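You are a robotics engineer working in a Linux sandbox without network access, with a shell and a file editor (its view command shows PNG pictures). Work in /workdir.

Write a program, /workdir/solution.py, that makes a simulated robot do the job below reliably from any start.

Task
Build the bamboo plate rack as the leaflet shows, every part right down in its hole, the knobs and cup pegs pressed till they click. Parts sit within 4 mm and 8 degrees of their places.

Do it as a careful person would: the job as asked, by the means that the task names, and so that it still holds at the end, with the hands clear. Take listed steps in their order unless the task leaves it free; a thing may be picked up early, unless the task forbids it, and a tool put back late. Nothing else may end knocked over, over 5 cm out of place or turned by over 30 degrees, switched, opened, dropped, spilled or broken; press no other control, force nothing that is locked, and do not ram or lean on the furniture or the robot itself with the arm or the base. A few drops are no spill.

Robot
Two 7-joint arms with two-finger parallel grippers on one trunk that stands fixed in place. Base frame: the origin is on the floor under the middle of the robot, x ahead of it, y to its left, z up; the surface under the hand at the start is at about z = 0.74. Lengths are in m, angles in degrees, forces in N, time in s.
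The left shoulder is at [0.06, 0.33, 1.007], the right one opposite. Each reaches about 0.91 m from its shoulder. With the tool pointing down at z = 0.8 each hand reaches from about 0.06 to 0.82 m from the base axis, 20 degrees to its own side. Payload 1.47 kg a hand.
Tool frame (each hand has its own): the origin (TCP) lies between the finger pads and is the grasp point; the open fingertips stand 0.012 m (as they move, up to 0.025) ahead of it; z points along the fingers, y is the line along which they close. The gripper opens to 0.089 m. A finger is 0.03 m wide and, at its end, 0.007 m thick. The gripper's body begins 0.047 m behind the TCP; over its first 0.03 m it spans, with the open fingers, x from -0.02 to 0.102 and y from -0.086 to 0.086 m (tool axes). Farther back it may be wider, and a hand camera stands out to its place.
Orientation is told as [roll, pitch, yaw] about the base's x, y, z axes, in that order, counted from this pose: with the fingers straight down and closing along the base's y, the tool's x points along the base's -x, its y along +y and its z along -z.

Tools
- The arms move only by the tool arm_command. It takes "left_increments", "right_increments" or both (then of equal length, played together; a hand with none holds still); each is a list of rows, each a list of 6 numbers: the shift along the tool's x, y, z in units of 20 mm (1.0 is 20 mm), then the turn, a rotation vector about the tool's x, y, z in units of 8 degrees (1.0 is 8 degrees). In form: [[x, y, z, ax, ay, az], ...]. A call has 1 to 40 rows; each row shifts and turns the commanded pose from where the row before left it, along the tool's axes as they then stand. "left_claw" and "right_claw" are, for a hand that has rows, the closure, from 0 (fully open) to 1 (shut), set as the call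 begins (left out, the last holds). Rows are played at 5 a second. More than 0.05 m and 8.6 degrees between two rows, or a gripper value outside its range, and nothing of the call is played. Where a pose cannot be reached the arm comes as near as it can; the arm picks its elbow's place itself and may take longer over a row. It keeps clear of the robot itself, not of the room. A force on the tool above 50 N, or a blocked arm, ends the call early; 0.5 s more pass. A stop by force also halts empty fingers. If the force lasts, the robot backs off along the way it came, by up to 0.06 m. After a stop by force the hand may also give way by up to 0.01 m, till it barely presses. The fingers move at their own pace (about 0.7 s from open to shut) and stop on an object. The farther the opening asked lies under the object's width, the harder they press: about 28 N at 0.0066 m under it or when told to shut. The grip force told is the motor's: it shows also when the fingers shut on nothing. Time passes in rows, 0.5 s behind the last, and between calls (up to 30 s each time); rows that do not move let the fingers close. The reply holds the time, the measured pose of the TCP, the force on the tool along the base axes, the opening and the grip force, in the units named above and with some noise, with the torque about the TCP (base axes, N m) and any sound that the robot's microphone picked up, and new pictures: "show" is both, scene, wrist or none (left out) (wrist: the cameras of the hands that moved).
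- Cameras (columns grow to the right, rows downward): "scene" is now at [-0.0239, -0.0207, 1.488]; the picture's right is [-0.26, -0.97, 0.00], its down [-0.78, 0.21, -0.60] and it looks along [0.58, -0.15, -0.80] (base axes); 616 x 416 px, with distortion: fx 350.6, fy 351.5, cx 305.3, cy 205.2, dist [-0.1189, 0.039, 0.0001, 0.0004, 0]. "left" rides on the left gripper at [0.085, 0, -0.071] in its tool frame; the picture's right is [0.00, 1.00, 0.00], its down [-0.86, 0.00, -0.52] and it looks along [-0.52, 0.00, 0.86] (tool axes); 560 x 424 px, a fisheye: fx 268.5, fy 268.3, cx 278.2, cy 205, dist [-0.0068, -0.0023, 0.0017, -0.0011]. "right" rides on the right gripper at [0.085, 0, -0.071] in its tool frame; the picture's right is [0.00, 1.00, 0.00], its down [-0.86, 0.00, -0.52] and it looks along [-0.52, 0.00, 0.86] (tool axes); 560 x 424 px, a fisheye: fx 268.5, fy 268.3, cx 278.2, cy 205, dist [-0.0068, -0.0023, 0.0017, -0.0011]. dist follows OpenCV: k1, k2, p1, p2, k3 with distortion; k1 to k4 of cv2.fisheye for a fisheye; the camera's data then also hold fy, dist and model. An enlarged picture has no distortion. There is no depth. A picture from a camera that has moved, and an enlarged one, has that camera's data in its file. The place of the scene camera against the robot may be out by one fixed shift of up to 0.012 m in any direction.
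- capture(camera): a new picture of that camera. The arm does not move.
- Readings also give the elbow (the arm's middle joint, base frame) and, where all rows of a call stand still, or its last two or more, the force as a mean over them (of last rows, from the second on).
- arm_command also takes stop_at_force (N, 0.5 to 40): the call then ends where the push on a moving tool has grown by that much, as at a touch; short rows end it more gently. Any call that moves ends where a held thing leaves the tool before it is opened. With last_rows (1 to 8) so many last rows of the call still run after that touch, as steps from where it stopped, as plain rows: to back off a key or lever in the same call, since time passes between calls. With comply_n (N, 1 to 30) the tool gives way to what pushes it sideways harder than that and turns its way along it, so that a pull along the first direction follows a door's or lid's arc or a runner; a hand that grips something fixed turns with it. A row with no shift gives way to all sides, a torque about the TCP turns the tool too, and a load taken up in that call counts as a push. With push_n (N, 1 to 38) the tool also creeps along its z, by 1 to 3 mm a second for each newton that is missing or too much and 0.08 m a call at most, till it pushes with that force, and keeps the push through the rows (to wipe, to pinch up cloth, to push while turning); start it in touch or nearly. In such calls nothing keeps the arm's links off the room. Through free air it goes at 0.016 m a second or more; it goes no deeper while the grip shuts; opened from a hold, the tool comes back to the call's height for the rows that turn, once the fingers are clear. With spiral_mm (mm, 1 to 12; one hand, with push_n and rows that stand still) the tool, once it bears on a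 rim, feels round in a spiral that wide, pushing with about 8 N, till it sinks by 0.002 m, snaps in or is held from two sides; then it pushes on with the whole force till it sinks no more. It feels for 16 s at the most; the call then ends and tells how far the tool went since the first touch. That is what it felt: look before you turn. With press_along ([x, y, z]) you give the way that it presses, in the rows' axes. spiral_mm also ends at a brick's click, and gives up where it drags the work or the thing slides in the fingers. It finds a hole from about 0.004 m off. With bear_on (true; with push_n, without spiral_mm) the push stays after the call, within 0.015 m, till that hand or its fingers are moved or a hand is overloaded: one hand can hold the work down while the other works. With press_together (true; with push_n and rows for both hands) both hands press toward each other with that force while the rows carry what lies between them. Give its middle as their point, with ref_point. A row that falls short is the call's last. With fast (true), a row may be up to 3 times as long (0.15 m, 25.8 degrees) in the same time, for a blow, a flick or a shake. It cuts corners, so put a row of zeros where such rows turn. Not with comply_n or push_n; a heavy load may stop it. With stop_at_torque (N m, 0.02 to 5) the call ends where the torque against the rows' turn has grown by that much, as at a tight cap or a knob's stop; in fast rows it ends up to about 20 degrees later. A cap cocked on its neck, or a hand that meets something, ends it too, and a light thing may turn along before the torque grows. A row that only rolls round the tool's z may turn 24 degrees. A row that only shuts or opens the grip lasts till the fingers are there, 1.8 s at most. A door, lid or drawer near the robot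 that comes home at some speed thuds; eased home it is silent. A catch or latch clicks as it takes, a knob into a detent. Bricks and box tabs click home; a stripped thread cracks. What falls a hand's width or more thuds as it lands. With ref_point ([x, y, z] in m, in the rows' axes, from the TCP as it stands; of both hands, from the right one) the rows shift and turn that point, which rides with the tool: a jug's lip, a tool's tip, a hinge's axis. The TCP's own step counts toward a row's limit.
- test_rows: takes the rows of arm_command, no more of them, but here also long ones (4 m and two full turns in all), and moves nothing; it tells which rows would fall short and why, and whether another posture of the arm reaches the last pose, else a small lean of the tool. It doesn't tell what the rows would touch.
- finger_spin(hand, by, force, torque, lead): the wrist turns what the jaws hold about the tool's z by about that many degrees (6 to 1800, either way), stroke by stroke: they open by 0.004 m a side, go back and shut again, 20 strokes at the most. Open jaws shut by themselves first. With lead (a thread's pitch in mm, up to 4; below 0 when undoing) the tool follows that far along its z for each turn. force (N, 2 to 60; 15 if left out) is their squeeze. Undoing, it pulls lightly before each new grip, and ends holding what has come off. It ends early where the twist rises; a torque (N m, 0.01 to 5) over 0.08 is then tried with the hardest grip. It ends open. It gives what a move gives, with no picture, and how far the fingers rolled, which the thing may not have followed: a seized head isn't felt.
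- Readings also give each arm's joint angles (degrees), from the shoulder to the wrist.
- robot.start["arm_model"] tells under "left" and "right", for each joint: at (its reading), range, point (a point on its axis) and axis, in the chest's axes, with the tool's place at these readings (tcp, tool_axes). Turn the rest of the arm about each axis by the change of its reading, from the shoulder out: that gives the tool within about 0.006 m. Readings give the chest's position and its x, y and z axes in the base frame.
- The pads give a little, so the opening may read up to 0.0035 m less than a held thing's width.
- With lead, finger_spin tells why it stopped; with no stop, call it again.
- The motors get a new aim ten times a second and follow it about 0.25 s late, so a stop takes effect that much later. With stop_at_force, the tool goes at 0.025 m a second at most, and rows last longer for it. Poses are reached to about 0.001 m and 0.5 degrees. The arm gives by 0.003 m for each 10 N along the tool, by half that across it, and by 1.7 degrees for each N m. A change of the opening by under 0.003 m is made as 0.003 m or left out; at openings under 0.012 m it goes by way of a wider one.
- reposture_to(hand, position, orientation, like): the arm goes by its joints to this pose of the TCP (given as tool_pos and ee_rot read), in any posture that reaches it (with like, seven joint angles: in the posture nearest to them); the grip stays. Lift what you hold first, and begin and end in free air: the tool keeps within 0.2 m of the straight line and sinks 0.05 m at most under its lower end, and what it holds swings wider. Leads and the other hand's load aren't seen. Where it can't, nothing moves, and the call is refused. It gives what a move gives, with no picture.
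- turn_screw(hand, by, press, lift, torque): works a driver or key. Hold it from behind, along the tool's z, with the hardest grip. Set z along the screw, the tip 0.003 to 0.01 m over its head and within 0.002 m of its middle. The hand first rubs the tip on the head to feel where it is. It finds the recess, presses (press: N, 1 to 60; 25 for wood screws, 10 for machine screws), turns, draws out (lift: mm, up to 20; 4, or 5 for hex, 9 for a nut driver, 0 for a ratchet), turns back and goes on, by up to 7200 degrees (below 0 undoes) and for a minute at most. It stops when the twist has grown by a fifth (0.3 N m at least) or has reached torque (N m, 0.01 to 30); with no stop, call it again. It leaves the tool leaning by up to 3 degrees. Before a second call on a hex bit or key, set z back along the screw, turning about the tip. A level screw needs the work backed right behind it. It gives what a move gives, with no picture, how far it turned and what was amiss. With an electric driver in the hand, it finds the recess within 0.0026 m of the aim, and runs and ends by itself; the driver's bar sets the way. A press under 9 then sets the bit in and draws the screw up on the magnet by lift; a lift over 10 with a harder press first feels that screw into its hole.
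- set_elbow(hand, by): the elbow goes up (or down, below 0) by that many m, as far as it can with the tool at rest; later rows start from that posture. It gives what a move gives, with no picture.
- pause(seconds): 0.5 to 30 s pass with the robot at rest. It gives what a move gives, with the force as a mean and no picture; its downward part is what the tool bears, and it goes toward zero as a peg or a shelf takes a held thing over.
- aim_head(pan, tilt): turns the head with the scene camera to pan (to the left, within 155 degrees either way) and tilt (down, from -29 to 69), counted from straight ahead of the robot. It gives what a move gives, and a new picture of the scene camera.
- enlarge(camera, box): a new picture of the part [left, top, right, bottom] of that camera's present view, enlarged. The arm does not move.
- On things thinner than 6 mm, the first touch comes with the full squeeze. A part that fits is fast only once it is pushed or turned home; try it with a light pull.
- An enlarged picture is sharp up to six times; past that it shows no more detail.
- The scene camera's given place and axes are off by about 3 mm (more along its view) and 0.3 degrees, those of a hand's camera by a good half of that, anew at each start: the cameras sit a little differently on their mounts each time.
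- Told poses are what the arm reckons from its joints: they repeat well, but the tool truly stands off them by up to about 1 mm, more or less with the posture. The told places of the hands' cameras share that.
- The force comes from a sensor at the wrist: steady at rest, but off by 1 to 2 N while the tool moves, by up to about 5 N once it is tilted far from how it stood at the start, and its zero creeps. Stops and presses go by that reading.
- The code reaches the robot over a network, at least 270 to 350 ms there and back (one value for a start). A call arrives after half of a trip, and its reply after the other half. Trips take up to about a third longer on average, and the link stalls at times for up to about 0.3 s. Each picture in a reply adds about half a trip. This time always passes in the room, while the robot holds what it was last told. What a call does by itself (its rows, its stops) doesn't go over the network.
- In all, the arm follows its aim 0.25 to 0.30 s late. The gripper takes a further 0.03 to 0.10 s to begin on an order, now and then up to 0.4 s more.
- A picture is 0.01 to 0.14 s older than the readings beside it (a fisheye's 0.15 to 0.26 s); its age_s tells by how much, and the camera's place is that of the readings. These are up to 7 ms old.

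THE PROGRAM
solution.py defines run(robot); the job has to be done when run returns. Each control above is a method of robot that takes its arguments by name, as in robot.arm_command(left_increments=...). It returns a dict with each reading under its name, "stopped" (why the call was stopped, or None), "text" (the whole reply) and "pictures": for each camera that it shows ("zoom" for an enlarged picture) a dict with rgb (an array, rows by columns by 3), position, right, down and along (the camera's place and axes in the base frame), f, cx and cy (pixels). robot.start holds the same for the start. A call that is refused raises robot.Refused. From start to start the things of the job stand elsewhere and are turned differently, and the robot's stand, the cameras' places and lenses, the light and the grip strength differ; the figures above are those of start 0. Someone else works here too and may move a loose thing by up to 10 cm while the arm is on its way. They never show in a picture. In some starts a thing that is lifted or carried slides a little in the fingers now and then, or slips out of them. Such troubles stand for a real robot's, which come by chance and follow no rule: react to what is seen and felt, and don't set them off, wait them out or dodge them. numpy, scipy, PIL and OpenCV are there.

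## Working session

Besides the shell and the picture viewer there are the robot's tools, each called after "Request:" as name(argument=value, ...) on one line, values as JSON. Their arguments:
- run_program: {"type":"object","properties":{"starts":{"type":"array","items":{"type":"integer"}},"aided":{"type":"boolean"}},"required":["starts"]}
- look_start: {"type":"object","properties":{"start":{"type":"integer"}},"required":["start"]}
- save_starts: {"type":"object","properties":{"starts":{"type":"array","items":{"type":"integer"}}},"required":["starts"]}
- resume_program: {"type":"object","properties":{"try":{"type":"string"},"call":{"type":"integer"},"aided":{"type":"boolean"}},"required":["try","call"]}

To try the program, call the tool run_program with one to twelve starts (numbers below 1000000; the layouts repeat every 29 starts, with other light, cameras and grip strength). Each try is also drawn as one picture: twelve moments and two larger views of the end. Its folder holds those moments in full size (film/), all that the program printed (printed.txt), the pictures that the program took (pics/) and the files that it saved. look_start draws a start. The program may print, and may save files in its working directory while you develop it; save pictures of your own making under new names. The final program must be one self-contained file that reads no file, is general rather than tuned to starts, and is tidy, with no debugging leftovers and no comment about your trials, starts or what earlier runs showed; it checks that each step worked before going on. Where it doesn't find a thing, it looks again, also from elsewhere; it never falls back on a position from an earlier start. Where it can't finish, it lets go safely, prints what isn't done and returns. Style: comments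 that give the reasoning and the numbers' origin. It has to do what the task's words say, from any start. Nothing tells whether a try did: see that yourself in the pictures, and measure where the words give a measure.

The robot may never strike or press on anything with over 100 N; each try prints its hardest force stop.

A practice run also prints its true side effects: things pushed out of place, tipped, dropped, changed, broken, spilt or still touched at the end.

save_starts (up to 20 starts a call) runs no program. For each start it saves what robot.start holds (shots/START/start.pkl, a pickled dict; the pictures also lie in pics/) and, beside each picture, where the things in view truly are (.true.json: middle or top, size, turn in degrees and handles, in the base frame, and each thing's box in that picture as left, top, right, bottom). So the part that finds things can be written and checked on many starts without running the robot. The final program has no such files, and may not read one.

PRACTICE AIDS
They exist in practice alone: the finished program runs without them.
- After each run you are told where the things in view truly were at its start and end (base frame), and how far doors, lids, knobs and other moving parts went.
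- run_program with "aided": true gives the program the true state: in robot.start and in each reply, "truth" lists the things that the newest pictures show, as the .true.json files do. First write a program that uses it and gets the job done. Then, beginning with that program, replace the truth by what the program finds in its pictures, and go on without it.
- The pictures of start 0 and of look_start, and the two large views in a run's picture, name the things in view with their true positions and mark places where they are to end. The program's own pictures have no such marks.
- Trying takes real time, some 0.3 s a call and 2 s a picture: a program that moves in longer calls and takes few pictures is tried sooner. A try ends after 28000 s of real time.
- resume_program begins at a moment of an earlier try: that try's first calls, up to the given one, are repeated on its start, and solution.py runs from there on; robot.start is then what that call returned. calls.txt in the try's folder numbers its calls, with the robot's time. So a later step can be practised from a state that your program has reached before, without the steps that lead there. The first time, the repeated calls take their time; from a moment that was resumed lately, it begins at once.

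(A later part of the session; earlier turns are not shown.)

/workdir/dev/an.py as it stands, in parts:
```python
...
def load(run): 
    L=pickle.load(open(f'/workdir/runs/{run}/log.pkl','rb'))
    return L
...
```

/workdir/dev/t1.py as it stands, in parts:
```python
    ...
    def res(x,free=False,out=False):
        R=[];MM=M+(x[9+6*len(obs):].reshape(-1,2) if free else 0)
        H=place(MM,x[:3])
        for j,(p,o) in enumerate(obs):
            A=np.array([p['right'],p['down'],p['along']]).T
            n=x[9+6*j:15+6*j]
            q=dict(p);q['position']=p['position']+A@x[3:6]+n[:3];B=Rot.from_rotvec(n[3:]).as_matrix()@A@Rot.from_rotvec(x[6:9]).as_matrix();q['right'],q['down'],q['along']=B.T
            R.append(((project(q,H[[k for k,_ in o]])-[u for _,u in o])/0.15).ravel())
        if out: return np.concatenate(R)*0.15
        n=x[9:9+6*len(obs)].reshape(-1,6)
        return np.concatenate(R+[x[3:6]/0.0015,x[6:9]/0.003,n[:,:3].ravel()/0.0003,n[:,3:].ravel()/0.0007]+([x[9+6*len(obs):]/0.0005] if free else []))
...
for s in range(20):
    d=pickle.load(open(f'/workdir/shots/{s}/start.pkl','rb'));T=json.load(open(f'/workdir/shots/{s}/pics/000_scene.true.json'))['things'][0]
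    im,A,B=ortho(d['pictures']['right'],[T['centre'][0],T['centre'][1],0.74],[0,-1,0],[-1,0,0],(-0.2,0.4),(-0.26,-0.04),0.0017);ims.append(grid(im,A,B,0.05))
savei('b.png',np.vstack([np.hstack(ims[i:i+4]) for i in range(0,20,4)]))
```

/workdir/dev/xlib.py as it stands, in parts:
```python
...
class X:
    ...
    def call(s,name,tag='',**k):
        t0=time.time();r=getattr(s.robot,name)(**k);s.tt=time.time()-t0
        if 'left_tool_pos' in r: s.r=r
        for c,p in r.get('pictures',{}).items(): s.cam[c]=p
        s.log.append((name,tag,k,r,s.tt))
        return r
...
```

View /workdir/v/a.png

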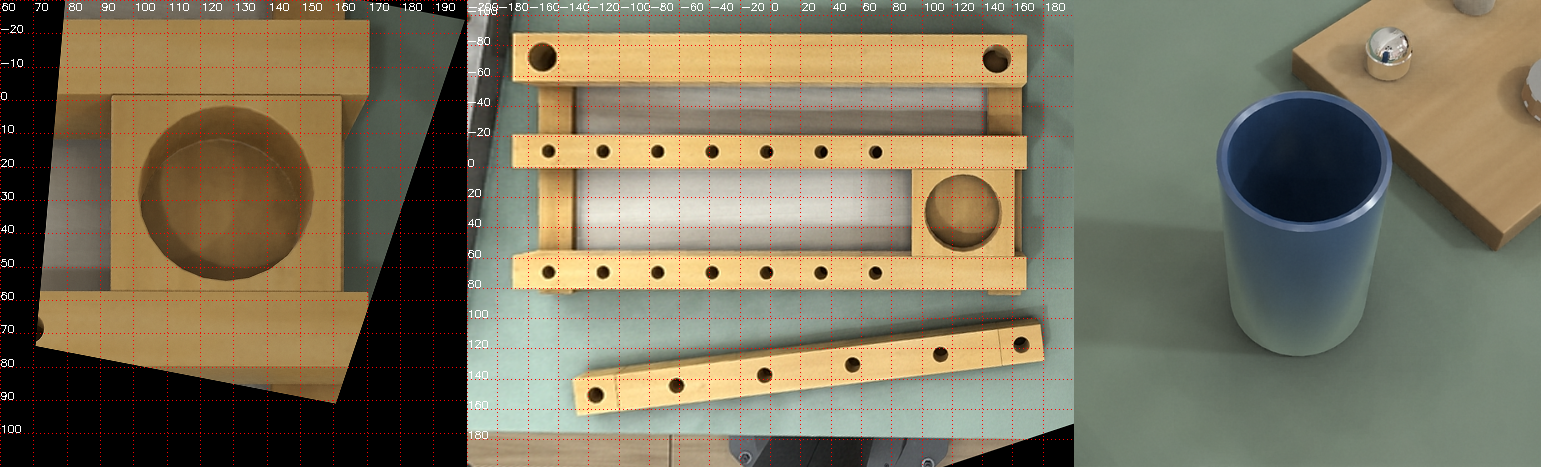

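View /workdir/v/b.png

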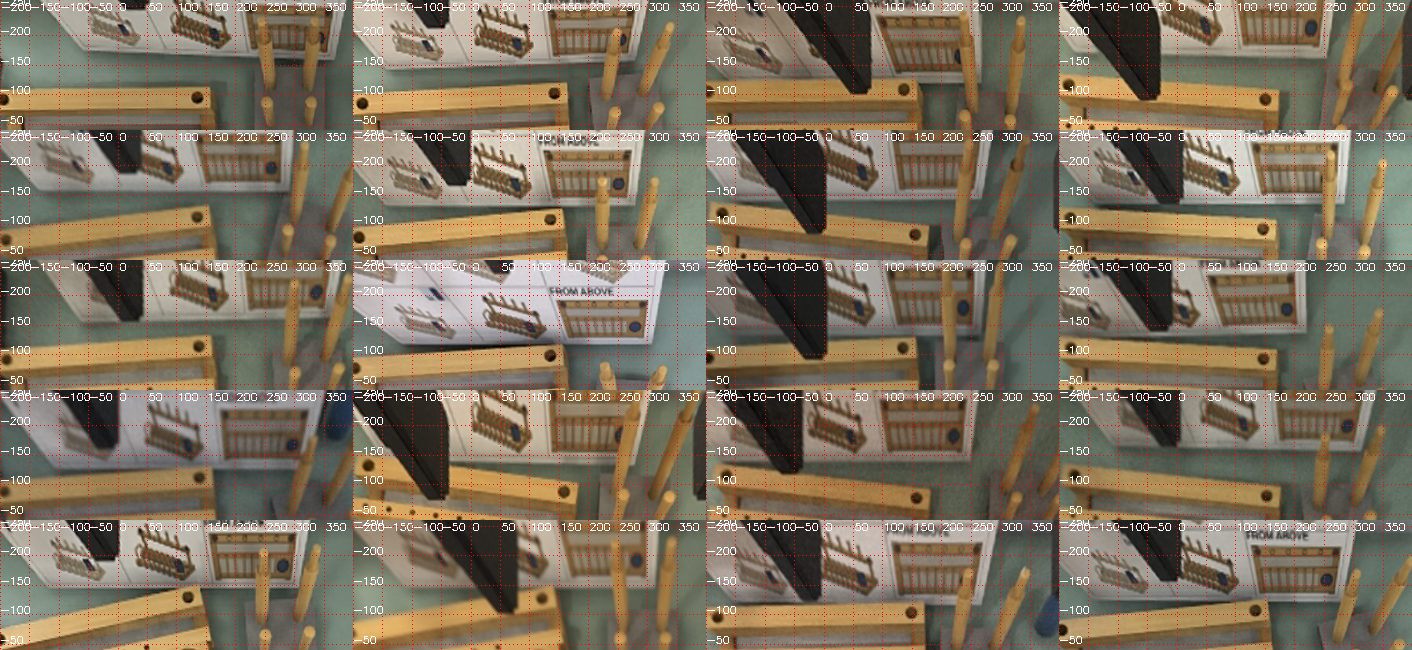

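```bash
mkdir -p /workdir/src; cd /workdir; cat > src/a_geometry.py <<'E'
import cv2
import numpy as np
from scipy.optimize import least_squares
from scipy.spatial.transform import Rotation

MM = 0.001
DEG = np.pi / 180
TABLE = 0.74                 # height of the bench, from the task's description


# ----------------------------------------------------------------------------
# Poses are 4 x 4 matrices in the base frame.
# ----------------------------------------------------------------------------

def pose(x=0.0, y=0.0, z=0.0, yaw=0.0, pitch=0.0, roll=0.0):
    T = np.eye(4)
    T[:3, :3] = Rotation.from_euler("xyz", [roll, pitch, yaw]).as_matrix()
    T[:3, 3] = x, y, z
    return T


def twist(d):
    """The pose made of a shift d[:3] and a rotation vector d[3:]."""
    T = np.eye(4)
    T[:3, :3] = Rotation.from_rotvec(d[3:]).as_matrix()
    T[:3, 3] = d[:3]
    return T


def inv(T):
    return np.linalg.inv(T)


def apply(T, points):
    return np.asarray(points) @ T[:3, :3].T + T[:3, 3]


def moved(T, x=0.0, y=0.0, z=0.0):
    """T shifted along the base axes."""
    return pose(x, y, z) @ T


def yaw_of(T):
    return np.arctan2(T[1, 0], T[0, 0])


def lean_of(T):
    """Angle between the pose's z axis and the vertical."""
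    return np.arccos(np.clip(T[2, 2], -1, 1))


def unit(v):
    return v / np.maximum(np.linalg.norm(v, axis=-1, keepdims=True), 1e-12)


def span(a, b, step):
    """Points from a to b, both included, at most `step` apart."""
    a, b = np.asarray(a, float), np.asarray(b, float)
    return np.linspace(a, b, int(np.ceil(np.linalg.norm(b - a) / step - 1e-9)) + 1)


def ring(x, y, z, radius, count):
    a = np.arange(count) * 2 * np.pi / count
    return np.c_[x + radius * np.cos(a), y + radius * np.sin(a), np.full(count, z)]


def chain(a, b, radius):
    """Balls (x, y, z, radius) that fill a rod from a to b."""
    centres = span(a, b, max(radius, 5 * MM))
    return np.c_[centres, np.full(len(centres), radius)]


def placed_balls(T, balls):
    return np.c_[apply(T, balls[:, :3]), balls[:, 3]]


# ----------------------------------------------------------------------------
# Shapes. Each gives `balls`, which stand for it in collision checks, and
# `outline(eye)`: points of the edges seen from `eye`, with their outward
# normals and their tangents. All sizes were measured in enlarged pictures.
# ----------------------------------------------------------------------------

class Turned:
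    """A solid of revolution about z, from its profile [(z, radius), ...] in mm."""

    def __init__(self, profile, look):
        self.look = look
        self.z, self.r = np.array(profile, float).T * MM
        self.height = self.z[-1]
        corners = np.c_[np.r_[0, self.r, 0], np.r_[self.z[0], self.z, self.z[-1]]]
        steps = np.diff(corners, axis=0)
        slopes = np.arctan2(-steps[:, 0], steps[:, 1])     # elevation of each face's normal
        samples = []
        for i, slope in enumerate(slopes):
            samples += [(*p, slope) for p in span(corners[i], corners[i + 1], MM)]
            if i + 1 < len(slopes) and slopes[i + 1] > slope:   # a convex corner has a fan of normals
                samples += [(*corners[i + 1], s) for s in span(slope, slopes[i + 1], 0.25 * DEG)]
        self.samples = np.array(samples)
        z = span(self.r[1], self.height - self.r[-2], 5 * MM)
        self.balls = np.c_[0 * z, 0 * z, z, np.interp(z, self.z, self.r) + 0.5 * MM]

    def outline(self, eye):
        # The surface is seen edge-on where its normal is square to the line of sight.
        r, z, slope = self.samples.T
        reach, bearing = np.hypot(eye[0], eye[1]) + 1e-9, np.arctan2(eye[1], eye[0])
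        cosine = (r + np.tan(slope) * (z - eye[2])) / reach
        seen = np.abs(cosine) < 1
        a = bearing + np.r_[np.arccos(cosine[seen]), -np.arccos(cosine[seen])]
        r, z, slope = np.tile(self.samples[seen].T, 2)
        points = np.c_[r * np.cos(a), r * np.sin(a), z]
        normals = np.c_[np.cos(slope) * np.cos(a), np.cos(slope) * np.sin(a), np.sin(slope)]
        sight = unit(eye - points)
        probe = points[:, None] + sight[:, None] * np.linspace(-0.06, 0.06, 60)[:, None]
        solid = np.interp(probe[..., 2], self.z, self.r, left=-1, right=-1)
        free = (np.hypot(probe[..., 0], probe[..., 1]) > solid - 0.2 * MM).all(axis=1)
        return points[free], normals[free], np.cross(normals, sight)[free]


class Hoop:
    """A U of 8 mm rod in the x-z plane, feet at z = 0, legs 80 mm apart."""

    look = "wood"
    radius, half, bar, bend = 4 * MM, 40 * MM, 89 * MM, 16 * MM
    height = bar + radius

    def __init__(self):
        a = span(0, 90 * DEG, 4 * DEG)
        side = np.vstack([
            span([self.half, 0, 5 * MM], [self.half, 0, self.bar - self.bend], MM)[:-1],
            np.c_[self.half - self.bend * (1 - np.cos(a)), 0 * a, self.bar - self.bend * (1 - np.sin(a))],
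            span([self.half - self.bend, 0, self.bar], [0, 0, self.bar], MM)[1:-1]])
        self.axis = np.vstack([side, side[::-1] * [-1, 1, 1]])
        self.along = unit(np.gradient(self.axis, axis=0))
        self.balls = np.c_[self.axis[::5], np.full(len(self.axis[::5]), self.radius + 0.5 * MM)]
        self.foot = Turned([(0, 3), (1, 4), (12, 4)], "wood")

    def outline(self, eye):
        toward = eye - self.axis
        toward -= self.along * (toward * self.along).sum(axis=1, keepdims=True)
        sine = np.minimum(self.radius / np.linalg.norm(toward, axis=1, keepdims=True), 1)
        sideways = np.cross(self.along, unit(toward)) * np.sqrt(1 - sine ** 2)
        normals = [sine * unit(toward) + s * sideways for s in (1, -1)]
        points = [self.axis + self.radius * n for n in normals]
        for x in (self.half, -self.half):
            p, n, _ = self.foot.outline(eye - [x, 0, 0])
            points.append(p[p[:, 2] < 5 * MM] + [x, 0, 0])
            normals.append(n[p[:, 2] < 5 * MM])
        points, normals = np.vstack(points), np.vstack(normals)
        sight = unit(eye - points)
        gap = np.linalg.norm(np.cross(self.axis[None, ::2] - points[:, None], sight[:, None]), axis=2)
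        free = gap.min(axis=1) > self.radius - 0.3 * MM
        return points[free], normals[free], np.cross(normals, sight)[free]


class Holes:
    """The rims of round holes [(x, y, z, radius), ...] in level faces."""

    look = "hole"

    def __init__(self, holes):
        self.points = np.vstack([ring(*h, int(h[3] * 8000)) for h in holes])
        self.normals = np.vstack([ring(0, 0, 0, 1, int(h[3] * 8000)) for h in holes])

    def outline(self, eye):
        return self.points, self.normals, np.cross(self.normals, [0, 0, 1])


POST = Turned([(0, 8), (1, 9), (111.5, 9), (112, 8.5), (112.01, 5), (134, 5), (135, 4)], "wood")
PEG = Turned([(0, 4), (1, 5), (15, 5), (15.01, 7), (63, 7), (70, 8.5), (76, 7)], "wood")
KNOB = Turned([(0, 12), (12, 12), (12.01, 11.3), (18, 10), (21, 6), (22, 1)], "knob")
POT = Turned([(0, 24), (1, 25), (84, 25), (85, 24.5)], "pot")
HOOP = Hoop()

# The frame's origin is the middle of its top face; x points to its back bar, y to the left.
FRAME_TOP = TABLE + 36 * MM
POST_SEATS = [(72 * MM, y * MM) for y in (150, -150)]
HOOP_SEATS = [(-30 * MM, (146 - 36 * k) * MM) for k in range(7)]
POT_SEAT = (-30 * MM, -128 * MM)
FRAME_BALLS = np.vstack(
    [chain([x * MM, -0.16, -14 * MM], [x * MM, 0.16, -14 * MM], 15 * MM) for x in (-72, 10, 72)]
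    + [chain([-0.078, y * MM, -14 * MM], [0.078, y * MM, -14 * MM], 15 * MM) for y in (-155, -128, 155)])


class Rail:
    """The cup rail, 330 x 26 x 16 mm, along y, with its underside at z = 0."""

    height = 16 * MM
    post_holes = [(0, y * MM, 16 * MM, 5.7 * MM) for y in (150, -150)]
    peg_holes = [(0, y * MM, 16 * MM, 5.5 * MM) for y in (93, 31, -31, -93)]
    balls = np.vstack([chain([x * MM, -0.158, 8 * MM], [x * MM, 0.158, 8 * MM], 8.5 * MM) for x in (-5, 5)])


RAIL = Rail()

# The two grey stands that the parts come in; origins in the middle, on the bench.
HOOP_SPOTS = [pose(40 * MM * k, 0, 4 * MM, yaw=90 * DEG) for k in range(-3, 4)]
POST_SPOTS = [pose(60 * MM, y * MM, 6 * MM) for y in (30, -30)]
PEG_SPOTS = [pose(x * MM, y * MM, 9 * MM) for x in (-60, 0) for y in (30, -30)]
STAND_TOP = 24 * MM
PEG_STAND_BALLS = np.vstack([chain([-0.08, y, 0.012], [0.08, y, 0.012], 0.013) for y in span(-0.04, 0.04, 0.02)])
HOOP_STAND_BALLS = np.vstack([chain([-0.13, y, 0.008], [0.13, y, 0.008], 0.013) for y in span(-0.045, 0.045, 0.02)])
E
cat > src/b_vision.py <<'E'


# ----------------------------------------------------------------------------
# Seeing
# ----------------------------------------------------------------------------

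class View:
    """One picture and the pose of its camera (axes: right, down, along)."""

    def __init__(self, picture, correction=None):
        self.picture = picture
        self.told = np.eye(4)
        self.told[:3] = np.array([picture[k] for k in ("right", "down", "along", "position")]).T
        self.camera = self.told if correction is None else self.told @ correction
        self.rgb = np.asarray(picture["rgb"], np.float32)
        self.cache = {}

    def project(self, points, camera=None):
        """Pixel (column, row) of points in the base frame."""
        return to_pixels(self.picture, apply(inv(self.camera if camera is None else camera), points))

    def inside(self, pixels, border=3):
        rows, columns = self.rgb.shape[:2]
        return ((pixels > border) & (pixels < [columns - 1 - border, rows - 1 - border])).all(axis=-1)

    def pixel_size(self, point):
        """What one pixel spans at that point, in m."""
        return abs(apply(inv(self.camera), point)[2]) / self.picture["f"]

    def smooth(self, sigma):
        sigma = round(sigma * 2) / 2
        if sigma not in self.cache:
            self.cache[sigma] = cv2.GaussianBlur(self.rgb, (0, 0), sigma)
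        return self.cache[sigma]

    def colours(self):
        """Maps from 0 to 1 of how much each pixel looks like each material.

        Light and colour cast vary, so colours are judged against the green bench.
        """
        if "colours" not in self.cache:
            red, green, blue = np.log(self.smooth(0.5) + 8).transpose(2, 0, 1)
            greenness = np.where(green > np.log(45), 2 * green - red - blue - 2 * np.abs(red - blue), -9)
            bench = greenness >= np.percentile(greenness, 92)
            warm = red - blue - np.median((red - blue)[bench])
            bright = green - np.median(green[bench])
            reddish = red - green - np.median((red - green)[bench])

            def ramp(value, low, high):
                return np.clip((value - low) / (high - low), 0, 1).astype(np.float32)

            self.cache["colours"] = {
                "wood": ramp(warm, 0.15, 0.55) * ramp(bright, -1.0, -0.6),
                "knob": ramp(reddish, 0.2, 0.45) * ramp(bright, -0.35, -0.7),
                "pot": ramp(warm, -0.15, -0.45)}
        return self.cache["colours"]


def to_pixels(lens, p):
    """OpenCV's pinhole, radial or fisheye projection of points in the camera's axes."""
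    if lens.get("model") == "fisheye":
        off = np.hypot(p[..., 0], p[..., 1])
        angle = np.arctan2(off, p[..., 2])
        bent = angle * np.polyval([*lens["dist"][::-1], 1], angle ** 2)
        flat = p[..., :2] * (bent / np.maximum(off, 1e-9))[..., None]
    else:
        flat = p[..., :2] / np.maximum(p[..., 2:], 1e-3)
        if "dist" in lens:
            r2 = np.minimum((flat ** 2).sum(axis=-1, keepdims=True), 3)
            flat = flat * (1 + lens["dist"][0] * r2 + lens["dist"][1] * r2 ** 2)
    return flat * [lens["f"], lens.get("fy", lens["f"])] + [lens["cx"], lens["cy"]]


def sample(image, pixels):
    """The image at an array of pixels of shape (rows, columns, 2); 0 outside."""
    return cv2.remap(image, pixels.astype(np.float32), None, cv2.INTER_LINEAR)


def search(views, colour, inside, outside, region, yaws, count=1):
    """Coarse search for a level pose at which the points `inside` show the colour
    and the points `outside` (a list of groups of equal weight) do not.

    The points' z is their true height. Returns up to `count` (score, pose), the best
    first; a score of 1 is a perfect match.
    """
    cell = 2 * MM
    groups = [(inside, 1.0)] + [(g, -1.0 / len(outside)) for g in outside]
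    points = np.vstack([g for g, _ in groups])
    weights = np.concatenate([np.full(len(g), w / len(g)) for g, w in groups])
    pad = int(np.hypot(points[:, 0], points[:, 1]).max() / cell) + 2
    (x0, x1), (y0, y1) = region
    nx, ny = int((x1 - x0) / cell) + 1, int((y1 - y0) / cell) + 1
    X, Y = np.meshgrid(x0 + cell * np.arange(-pad, nx + pad), y0 + cell * np.arange(-pad, ny + pad), indexing="ij")
    levels, level_of = np.unique(np.round(points[:, 2] / (2 * cell)) * 2 * cell, return_inverse=True)
    layers = []                           # the pictures laid onto each level, averaged
    for z in levels:
        pixels = [v.project(np.stack([X, Y, np.full_like(X, z)], axis=-1)) for v in views]
        total = sum(sample(v.colours()[colour], p) for v, p in zip(views, pixels))
        seen = sum(v.inside(p, 0) for v, p in zip(views, pixels))
        layers.append((total / np.maximum(seen, 1)).astype(np.float32))
    best, best_yaw = np.full((nx, ny), -9, np.float32), np.zeros((nx, ny))
    for yaw in yaws:
        cells = np.round(apply(pose(yaw=yaw), points)[:, :2] / cell).astype(int) + pad
        score = np.zeros((nx, ny), np.float32)
        for (i, j), level, weight in zip(cells, level_of, weights):
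            score += np.float32(weight) * layers[level][i:i + nx, j:j + ny]
        best_yaw[score > best] = yaw
        best = np.maximum(best, score)
    best = cv2.GaussianBlur(best, (0, 0), 0.7)
    found = []
    for _ in range(count):
        i, j = np.unravel_index(best.argmax(), best.shape)
        found.append((float(best[i, j]), pose(x0 + i * cell, y0 + j * cell, 0, best_yaw[i, j])))
        best[max(i - 10, 0):i + 11, max(j - 10, 0):j + 11] = -9
    return found


def edge_strength(look, outer, inner):
    """How strongly the step from colour `inner` to colour `outer` speaks for the thing's edge."""
    step = (outer - inner) / ((outer + inner) / 2 + 25)
    light, cool = (step[..., 0] + step[..., 1]) / 2, step[..., 2] - step[..., 0]
    if look == "hole":                    # the face round a hole is lighter than its wall
        return np.maximum(light, 0)
    if look == "knob":                    # knobs are darker and redder than all but the fingers
        return np.maximum(step[..., 1], 0) + 0.5 * np.maximum(cool, 0)
    if look == "pot":
        return np.maximum(-cool, 0) + 0.5 * np.abs(light)
    return np.maximum(cool, 0) + 0.5 * np.abs(light)


class Fit:
    """Fits a shape's outline to the edges in some views.

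    The pose may change from `guess` along and about the axes of the pose `axes`, by about
    `sigma` (three shifts, three turns). `scan` {index: half range} names those of the six
    that are first tried out in a grid. `hidden(eye, points)` tells what can't be seen.
    Results: `pose`; `support`, the share of the outline that has an edge under it; `spread`,
    the standard deviations of the six; `matches`, the edge points for the camera calibration.
    """

    def __init__(self, views, shape, guess, sigma, scan=None, axes=None, hidden=None):
        self.views, self.shape, self.guess, self.hidden = views, shape, guess, hidden
        self.axes = pose(*guess[:3, 3]) if axes is None else axes
        self.sigma = np.maximum(np.array(sigma, float), 1e-6)
        self.change = np.zeros(6)
        self.support, self.spread, self.matches = 0.0, self.sigma, []
        if scan:
            self.scan(scan)
        for reach in (1.6 * MM, 1.0 * MM, 0.6 * MM, 0.6 * MM):
            self.refine(reach)
        self.pose = self.posed(self.change)

    def posed(self, change):
        return self.axes @ twist(change) @ inv(self.axes) @ self.guess

    def outline(self, view):
        """The outline as it now lies in a view: points, pixels, normals in the picture, and
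        how far the pixels move for a change of each of the six."""
        T, eye = self.posed(self.change), view.camera[:3, 3]
        points, normals, tangents = self.shape.outline(apply(inv(T), eye))
        pixels = view.project(apply(T, points))
        keep = view.inside(pixels, 6)
        if self.hidden is not None:
            keep &= ~self.hidden(eye, apply(T, points))
        _, first = np.unique(np.round(pixels[keep] / 3), axis=0, return_index=True)
        points, normals, tangents, pixels = (a[keep][first] for a in (points, normals, tangents, pixels))
        along = unit(view.project(apply(T, points + 1e-4 * tangents)) - pixels)
        across = along[:, ::-1] * [1, -1]
        outward = view.project(apply(T, points + 1e-4 * normals)) - pixels
        across *= np.sign((across * outward).sum(axis=1, keepdims=True))
        motion = np.stack([view.project(apply(self.posed(self.change + d), points)) - pixels
                           for d in 1e-4 * np.eye(6)], axis=-1) / 1e-4
        return points, pixels, across, motion

    def scan(self, ranges):
        outlines = [(v, self.outline(v)) for v in self.views]
        outlines = [(v, o) for v, o in outlines if len(o[0])]
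        if not outlines:
            return
        # Steps that move the outline by about 0.8 mm, over a picture blurred to match.
        blur = max(1.0, 0.5 * MM / outlines[0][0].pixel_size(self.guess[:3, 3]))
        motion = np.vstack([o[3] for _, o in outlines])
        pace = np.sqrt((motion ** 2).sum(axis=1).mean(axis=0)) + 1e-9
        counts = {k: min(int(np.ceil(r * pace[k] / (1.6 * blur))), 20) for k, r in ranges.items()}
        grid = np.meshgrid(*[np.linspace(-ranges[k], ranges[k], 2 * counts[k] + 1) if k in ranges else [0.0]
                             for k in range(6)])
        trials = np.stack([g.ravel() for g in grid], axis=1)
        score = np.zeros(len(trials))
        for view, (_, pixels, across, motion) in outlines:
            some = slice(None, None, max(1, len(pixels) // 150))
            image, step = view.smooth(blur), blur * across[some]
            for k in range(0, len(trials), 4000):
                at = pixels[some] + np.einsum("pij,tj->tpi", motion[some], trials[k:k + 4000])
                strength = edge_strength(self.shape.look, sample(image, at + step), sample(image, at - step))
                strength *= view.inside(at, 2 * blur)
                score[k:k + 4000] += (strength / (strength + 0.08)).mean(axis=1)
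        self.change = trials[score.argmax()]

    def refine(self, reach):
        rows, offsets, weights, close, self.matches = [], [], [], [], []
        for view in self.views:
            points, pixels, across, motion = self.outline(view)
            if not len(points):
                continue
            size = view.pixel_size(apply(self.posed(self.change), points.mean(axis=0)))
            width = max(reach / size, 2.0)
            steps = np.arange(-np.ceil(width) - 1.5, np.ceil(width) + 1.6, 0.5)
            colours = sample(view.smooth(1.0), pixels[:, None] + steps[:, None] * across[:, None])
            strength = edge_strength(self.shape.look, colours[:, 4:], colours[:, :-4])
            steps = steps[2:-2]
            # Of the peaks along each normal take the best, preferring near ones.
            peak = (strength[:, 1:-1] >= strength[:, :-2]) & (strength[:, 1:-1] > strength[:, 2:])
            merit = peak * strength[:, 1:-1] / (strength[:, 1:-1] + 0.1) * np.exp(-0.5 * (steps[1:-1] / width) ** 2)
            k, n = merit.argmax(axis=1) + 1, np.arange(len(points))
            a, b, c = strength[n, k - 1], strength[n, k], strength[n, k + 1]
            offset = steps[k] + 0.25 * (a - c) / np.minimum(a - 2 * b + c, -1e-9)
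            found = (merit.max(axis=1) > 0) & (b > 0.03)
            # An edge is good to about 0.1 mm (round parts have facets), or a third of a pixel.
            noise = max(0.1 * MM / size, 0.3)
            rows.append(np.einsum("pi,pij->pj", across, motion)[found] / noise)
            offsets.append(offset[found] / noise)
            weights.append((b / (b + 0.1))[found])
            close.append(found & (np.abs(offset) < 3 * noise))
            good = close[-1]
            self.matches.append((view, points[good], (pixels + offset[:, None] * across)[good], across[good]))
        if not rows:
            return
        rows, offsets, weights = np.vstack(rows), np.concatenate(offsets), np.concatenate(weights)
        self.support = float(np.concatenate(close).mean())
        step = np.zeros(6)
        for width in np.array([1.0, 0.7, 0.5, 0.35, 0.25]) * reach / (0.1 * MM):
            # Neighbouring points err alike, so four of them count as one.
            w = weights / 4 / (1 + ((offsets - rows @ step) / max(width, 1.5)) ** 2) ** 2
            normal = rows.T @ (rows * w[:, None]) + np.diag(self.sigma ** -2)
            step = np.linalg.solve(normal, rows.T @ (w * offsets) - self.change / self.sigma ** 2)
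        self.change = self.change + step
        self.spread = np.sqrt(np.diag(np.linalg.inv(normal)))


def frame_holes(posts=(0, 1), hoops=range(7)):
    """The frame's holes for those posts and hoops."""
    holes = [(*POST_SEATS[k], 0, 9.5 * MM) for k in posts]
    return holes + [(HOOP_SEATS[k][0] + s * HOOP.half, HOOP_SEATS[k][1], 0, 4.5 * MM) for k in hoops for s in (-1, 1)]


def find_frame(views, region):
    """Its three bars are wood; the gaps between them, its holes and its surroundings are not."""
    def line(x, y0, y1):
        return span([x * MM, y0 * MM, FRAME_TOP], [x * MM, y1 * MM, FRAME_TOP], 18 * MM)

    bars = np.vstack([line(x, -160, 164) for x in (-78, -62, 2, 18, 62, 82)])
    gaps = np.vstack([line(x, -75, 125) for x in (-48, -20, 29, 40)])
    ends = np.array([[x * MM, y * MM, FRAME_TOP] for x in (-70, 10, 72) for y in (-182, 182)])
    holes = np.array(frame_holes())[:, :3] + [0, 0, FRAME_TOP]
    score, T = search(views, "wood", bars, [gaps, ends, holes], region, span(-40 * DEG, 40 * DEG, 1.5 * DEG))[0]
    return score, moved(T, z=FRAME_TOP)


def find_rail(views, region):
    top = TABLE + RAIL.height
    face = np.vstack([span([x * MM, -0.16, top], [x * MM, 0.16, top], 20 * MM) for x in (-9, 9)])
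    flanks = np.vstack([span([x * MM, -0.16, top], [x * MM, 0.16, top], 20 * MM) for x in (-24, 24)])
    ends = np.array([[0, y, top] for y in (-0.177, 0.177)])
    holes = np.array(RAIL.post_holes + RAIL.peg_holes)[:, :3] + [0, 0, TABLE]
    score, T = search(views, "wood", face, [flanks, ends, holes], region, span(-60 * DEG, 60 * DEG, 1.5 * DEG))[0]
    return score, moved(T, z=TABLE)


def find_stand(views, items, region, yaws):
    """Finds a stand by the parts [(shape, spot), ...] that are in it."""
    inside, outside = [], []
    for shape, spot in items:
        axis = apply(moved(spot, z=TABLE), shape.balls[::3, :3])
        axis = axis[axis[:, 2] > TABLE + STAND_TOP + 5 * MM]
        inside.append(axis)
        gap = shape.balls[:, 3].max() + 7 * MM
        outside += [axis[::2] + d for d in ([gap, 0, 0], [-gap, 0, 0], [0, gap, 0], [0, -gap, 0])]
    score, T = search(views, "wood", np.vstack(inside), [np.vstack(outside)], region, yaws)[0]
    return score, moved(T, z=TABLE)


def find_knobs(views, region, count):
    z = TABLE + KNOB.height / 2
    inside = np.vstack([ring(0, 0, z, r * MM, n) for r, n in ((3, 4), (8, 10))])
    found = search(views, "knob", inside, [ring(0, 0, z, 20 * MM, 16)], region, [0], count)
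    return [(score, moved(T, z=TABLE)) for score, T in found]


def find_pot(views, region):
    """Goes by the upper half: the glossy lower half mirrors the bench."""
    top = TABLE + POT.height
    inside = np.vstack([ring(0, 0, z, 21 * MM, 12) for z in (top, top - 25 * MM)])
    score, T = search(views, "pot", inside, [ring(0, 0, top, 31 * MM, 24)], region, [0])[0]
    return score, moved(T, z=TABLE)
E
cat > dev/t2.py <<'E'
import pickle,json,time,sys
exec(open('/workdir/src/a_geometry.py').read()+open('/workdir/src/b_vision.py').read())
def truth(s):
    T={}
    for c in ['scene','left','right']:
        for t in json.load(open(f'/workdir/shots/{s}/pics/000_{c}.true.json'))['things']: T[(t['name'],tuple(t['centre']))]=t
    o={}
    for t in T.values(): o.setdefault(t['name'],[]).append(t)
    return o
def err(r,c,yaw=None,per=360):
    s,T=r;return '%.2f(%d,%d%s)'%(s,*(np.round((T[:2,3]-c[:2])*1e3)),'' if yaw is None else ',%d'%round((yaw_of(T)/DEG-yaw+per/2)%per-per/2))
for s in range(20):
    d=pickle.load(open(f'/workdir/shots/{s}/start.pkl','rb'));T=truth(s)
    L,R=View(d['pictures']['left']),View(d['pictures']['right']);t0=time.time()
    both=[L,R] if d['left_tool_pos'][1]<0.4 else [R]
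    t=T['plate rack frame'][0];o=[s,'F',err(find_frame(both,((0.3,0.75),(-0.3,0.25))),np.array(t['centre']),t['yaw']+90)]
    t=T['cup rail'][0];o+=['R',err(find_rail(both,((0.15,0.7),(-0.35,0.3))),np.array(t['centre']),t['yaw']+90,180)]
    t=T['plate hoop'];o+=['H',err(find_stand([L],[(HOOP,p) for p in HOOP_SPOTS],((0.3,0.8),(0.0,0.5)),span(-30*DEG,30*DEG,2*DEG)),np.mean([h['centre'] for h in t],0),t[0]['yaw'])]
    t=T['cup peg'];o+=['S',err(find_stand([R],[(POST,p) for p in POST_SPOTS]+[(PEG,p) for p in PEG_SPOTS],((0.3,0.75),(-0.6,-0.1)),span(-40*DEG,40*DEG,2*DEG)),np.mean([h['centre'] for h in t],0),t[0]['yaw']+90)]
    o+=['P',err(find_pot([R],((0.2,0.8),(-0.7,0))),np.array(T['spoon pot'][0]['centre'])),'K']
    for r in find_knobs([R],((0.2,0.75),(-0.65,0.1)),4):
        c=min((np.array(k['centre']) for k in T['post knob']),key=lambda c:np.linalg.norm(c[:2]-r[1][:2,3]));o.append(err(r,c))
    print(*o,'%.1fs'%(time.time()-t0))
E
python3 dev/t2.py
```

```text
0 F 0.80(0,0,-1) R 0.91(0,0,0) H 0.58(-1,-3,1) S 0.62(0,3,0) P 0.69(2,-3) K 0.72(0,0) 0.68(170,182) 0.66(-1,-2) 0.63(217,440) 0.9s
1 F 0.82(0,0,0) R 0.85(2,-1,-1) H 0.55(-1,0,0) S 0.78(-4,7,0) P 0.72(4,1) K 0.74(3,-1) 0.65(4,1) 0.65(263,59) 0.43(135,77) 0.9s
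2 F 0.76(0,-1,0) R 0.90(2,0,-1) H 0.57(0,-3,1) S 0.59(3,1,-4) P 0.73(4,-3) K 0.84(1,-1) 0.79(2,-2) 0.62(245,173) 0.61(310,390) 0.9s
3 F 0.73(-2,2,0) R 0.91(-3,4,0) H 0.53(-8,8,-2) S 0.53(-13,9,0) P 0.75(-2,1) K 0.81(-3,1) 0.71(-4,3) 0.65(197,61) 0.42(91,113) 0.8s
4 F 0.66(0,-4,-1) R 0.79(-1,-4,0) H 0.61(1,-2,0) S 0.60(0,-3,-2) P 0.80(-1,-3) K 0.75(-2,-4) 0.71(-2,-4) 0.41(202,80) 0.33(166,396) 0.9s
5 F 0.81(-3,1,-1) R 0.89(-1,1,0) H 0.56(-3,2,1) S 0.67(-4,1,4) P 0.72(-2,2) K 0.74(-2,0) 0.66(-1,0) 0.63(264,70) 0.34(140,92) 0.8s
6 F 0.70(-3,-3,0) R 0.96(0,-3,1) H 0.56(-3,-1,0) S 0.69(-6,3,2) P 0.73(-3,1) K 0.57(-1,0) 0.57(-2,-3) 0.46(210,11) 0.37(108,65) 0.8s
7 F 0.80(0,-2,0) R 0.91(0,-1,0) H 0.64(1,1,0) S 0.57(-10,3,-1) P 0.72(1,-1) K 0.55(1,3) 0.53(1,0) 0.45(71,-293) 0.43(9,-293) 0.9s
8 F 0.71(-2,-2,-1) R 0.79(1,-3,0) H 0.54(-4,-4,-1) S 0.69(-4,3,1) P 0.65(4,-3) K 0.69(2,-3) 0.61(2,-3) 0.48(250,145) 0.37(144,181) 1.0s
9 F 0.75(-1,-1,-1) R 0.89(3,0,0) H 0.55(-1,-4,1) S 0.85(-1,0,2) P 0.71(0,-1) K 0.60(259,95) 0.44(129,113) 0.44(0,0) 0.20(-11,197) 1.0s
10 F 0.63(-5,-1,0) R 0.76(-2,2,0) H 0.47(-3,-2,-1) S 0.54(4,1,4) P 0.77(-1,2) K 0.55(-3,3) 0.48(-2,1) 0.40(3,-367) 0.38(243,135) 1.0s
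11 F 0.74(-1,-1,0) R 0.84(-1,0,0) H 0.60(-2,-3,0) S 0.84(-3,3,0) P 0.83(2,1) K 0.71(3,2) 0.56(286,37) 0.55(2,-1) 0.21(37,-212) 1.0s
12 F 0.71(-2,3,0) R 0.79(1,1,0) H 0.58(0,-1,1) S 0.88(-3,0,0) P 0.58(-3,-2) K 0.60(-1,1) 0.53(0,-2) 0.32(188,78) 0.16(168,400) 0.9s
13 F 0.69(2,2,1) R 0.92(1,1,0) H 0.38(-4,-2,0) S 0.64(8,-8,1) P 0.66(1,-2) K 0.80(-1,-1) 0.77(0,-1) 0.64(263,75) 0.35(175,107) 0.9s
14 F 0.65(0,-2,0) R 0.73(1,-1,0) H 0.50(1,-5,0) S 0.71(-10,6,0) P 0.68(-1,-2) K 0.82(-5,-2) 0.82(-5,-1) 0.54(71,78) 0.39(109,392) 1.0s
15 F 0.74(-2,0,0) R 0.78(2,-2,-1) H 0.54(-3,-1,0) S 0.76(-2,3,1) P 0.72(3,1) K 0.71(3,0) 0.70(3,1) 0.49(207,96) 0.47(13,-343) 1.0s
16 F 0.80(-1,-1,-1) R 0.89(0,0,0) H 0.63(-1,-1,0) S 0.67(-2,4,0) P 0.87(0,1) K 0.66(-3,3) 0.59(131,267) 0.43(0,0) 0.26(227,227) 1.0s
17 F 0.63(-5,0,0) R 0.80(-4,-1,1) H 0.49(-6,-2,0) S 0.57(-16,-2,0) P 0.83(-3,-2) K 0.66(-6,-2) 0.63(-5,-2) 0.42(144,166) 0.37(256,144) 1.0s
18 F 0.72(-2,-3,0) R 0.83(1,-2,0) H 0.55(0,-6,1) S 0.72(-4,2,1) P 0.35(-3,-1) K 0.75(0,-2) 0.71(1,-6) 0.61(233,-104) 0.35(123,-62) 1.0s
19 F 0.74(-5,1,0) R 0.83(-2,-1,0) H 0.60(-2,-2,1) S 0.88(-8,6,1) P 0.73(-1,4) K 0.55(231,97) 0.54(-1,4) 0.47(-3,1) 0.44(119,-350) 1.0s
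```

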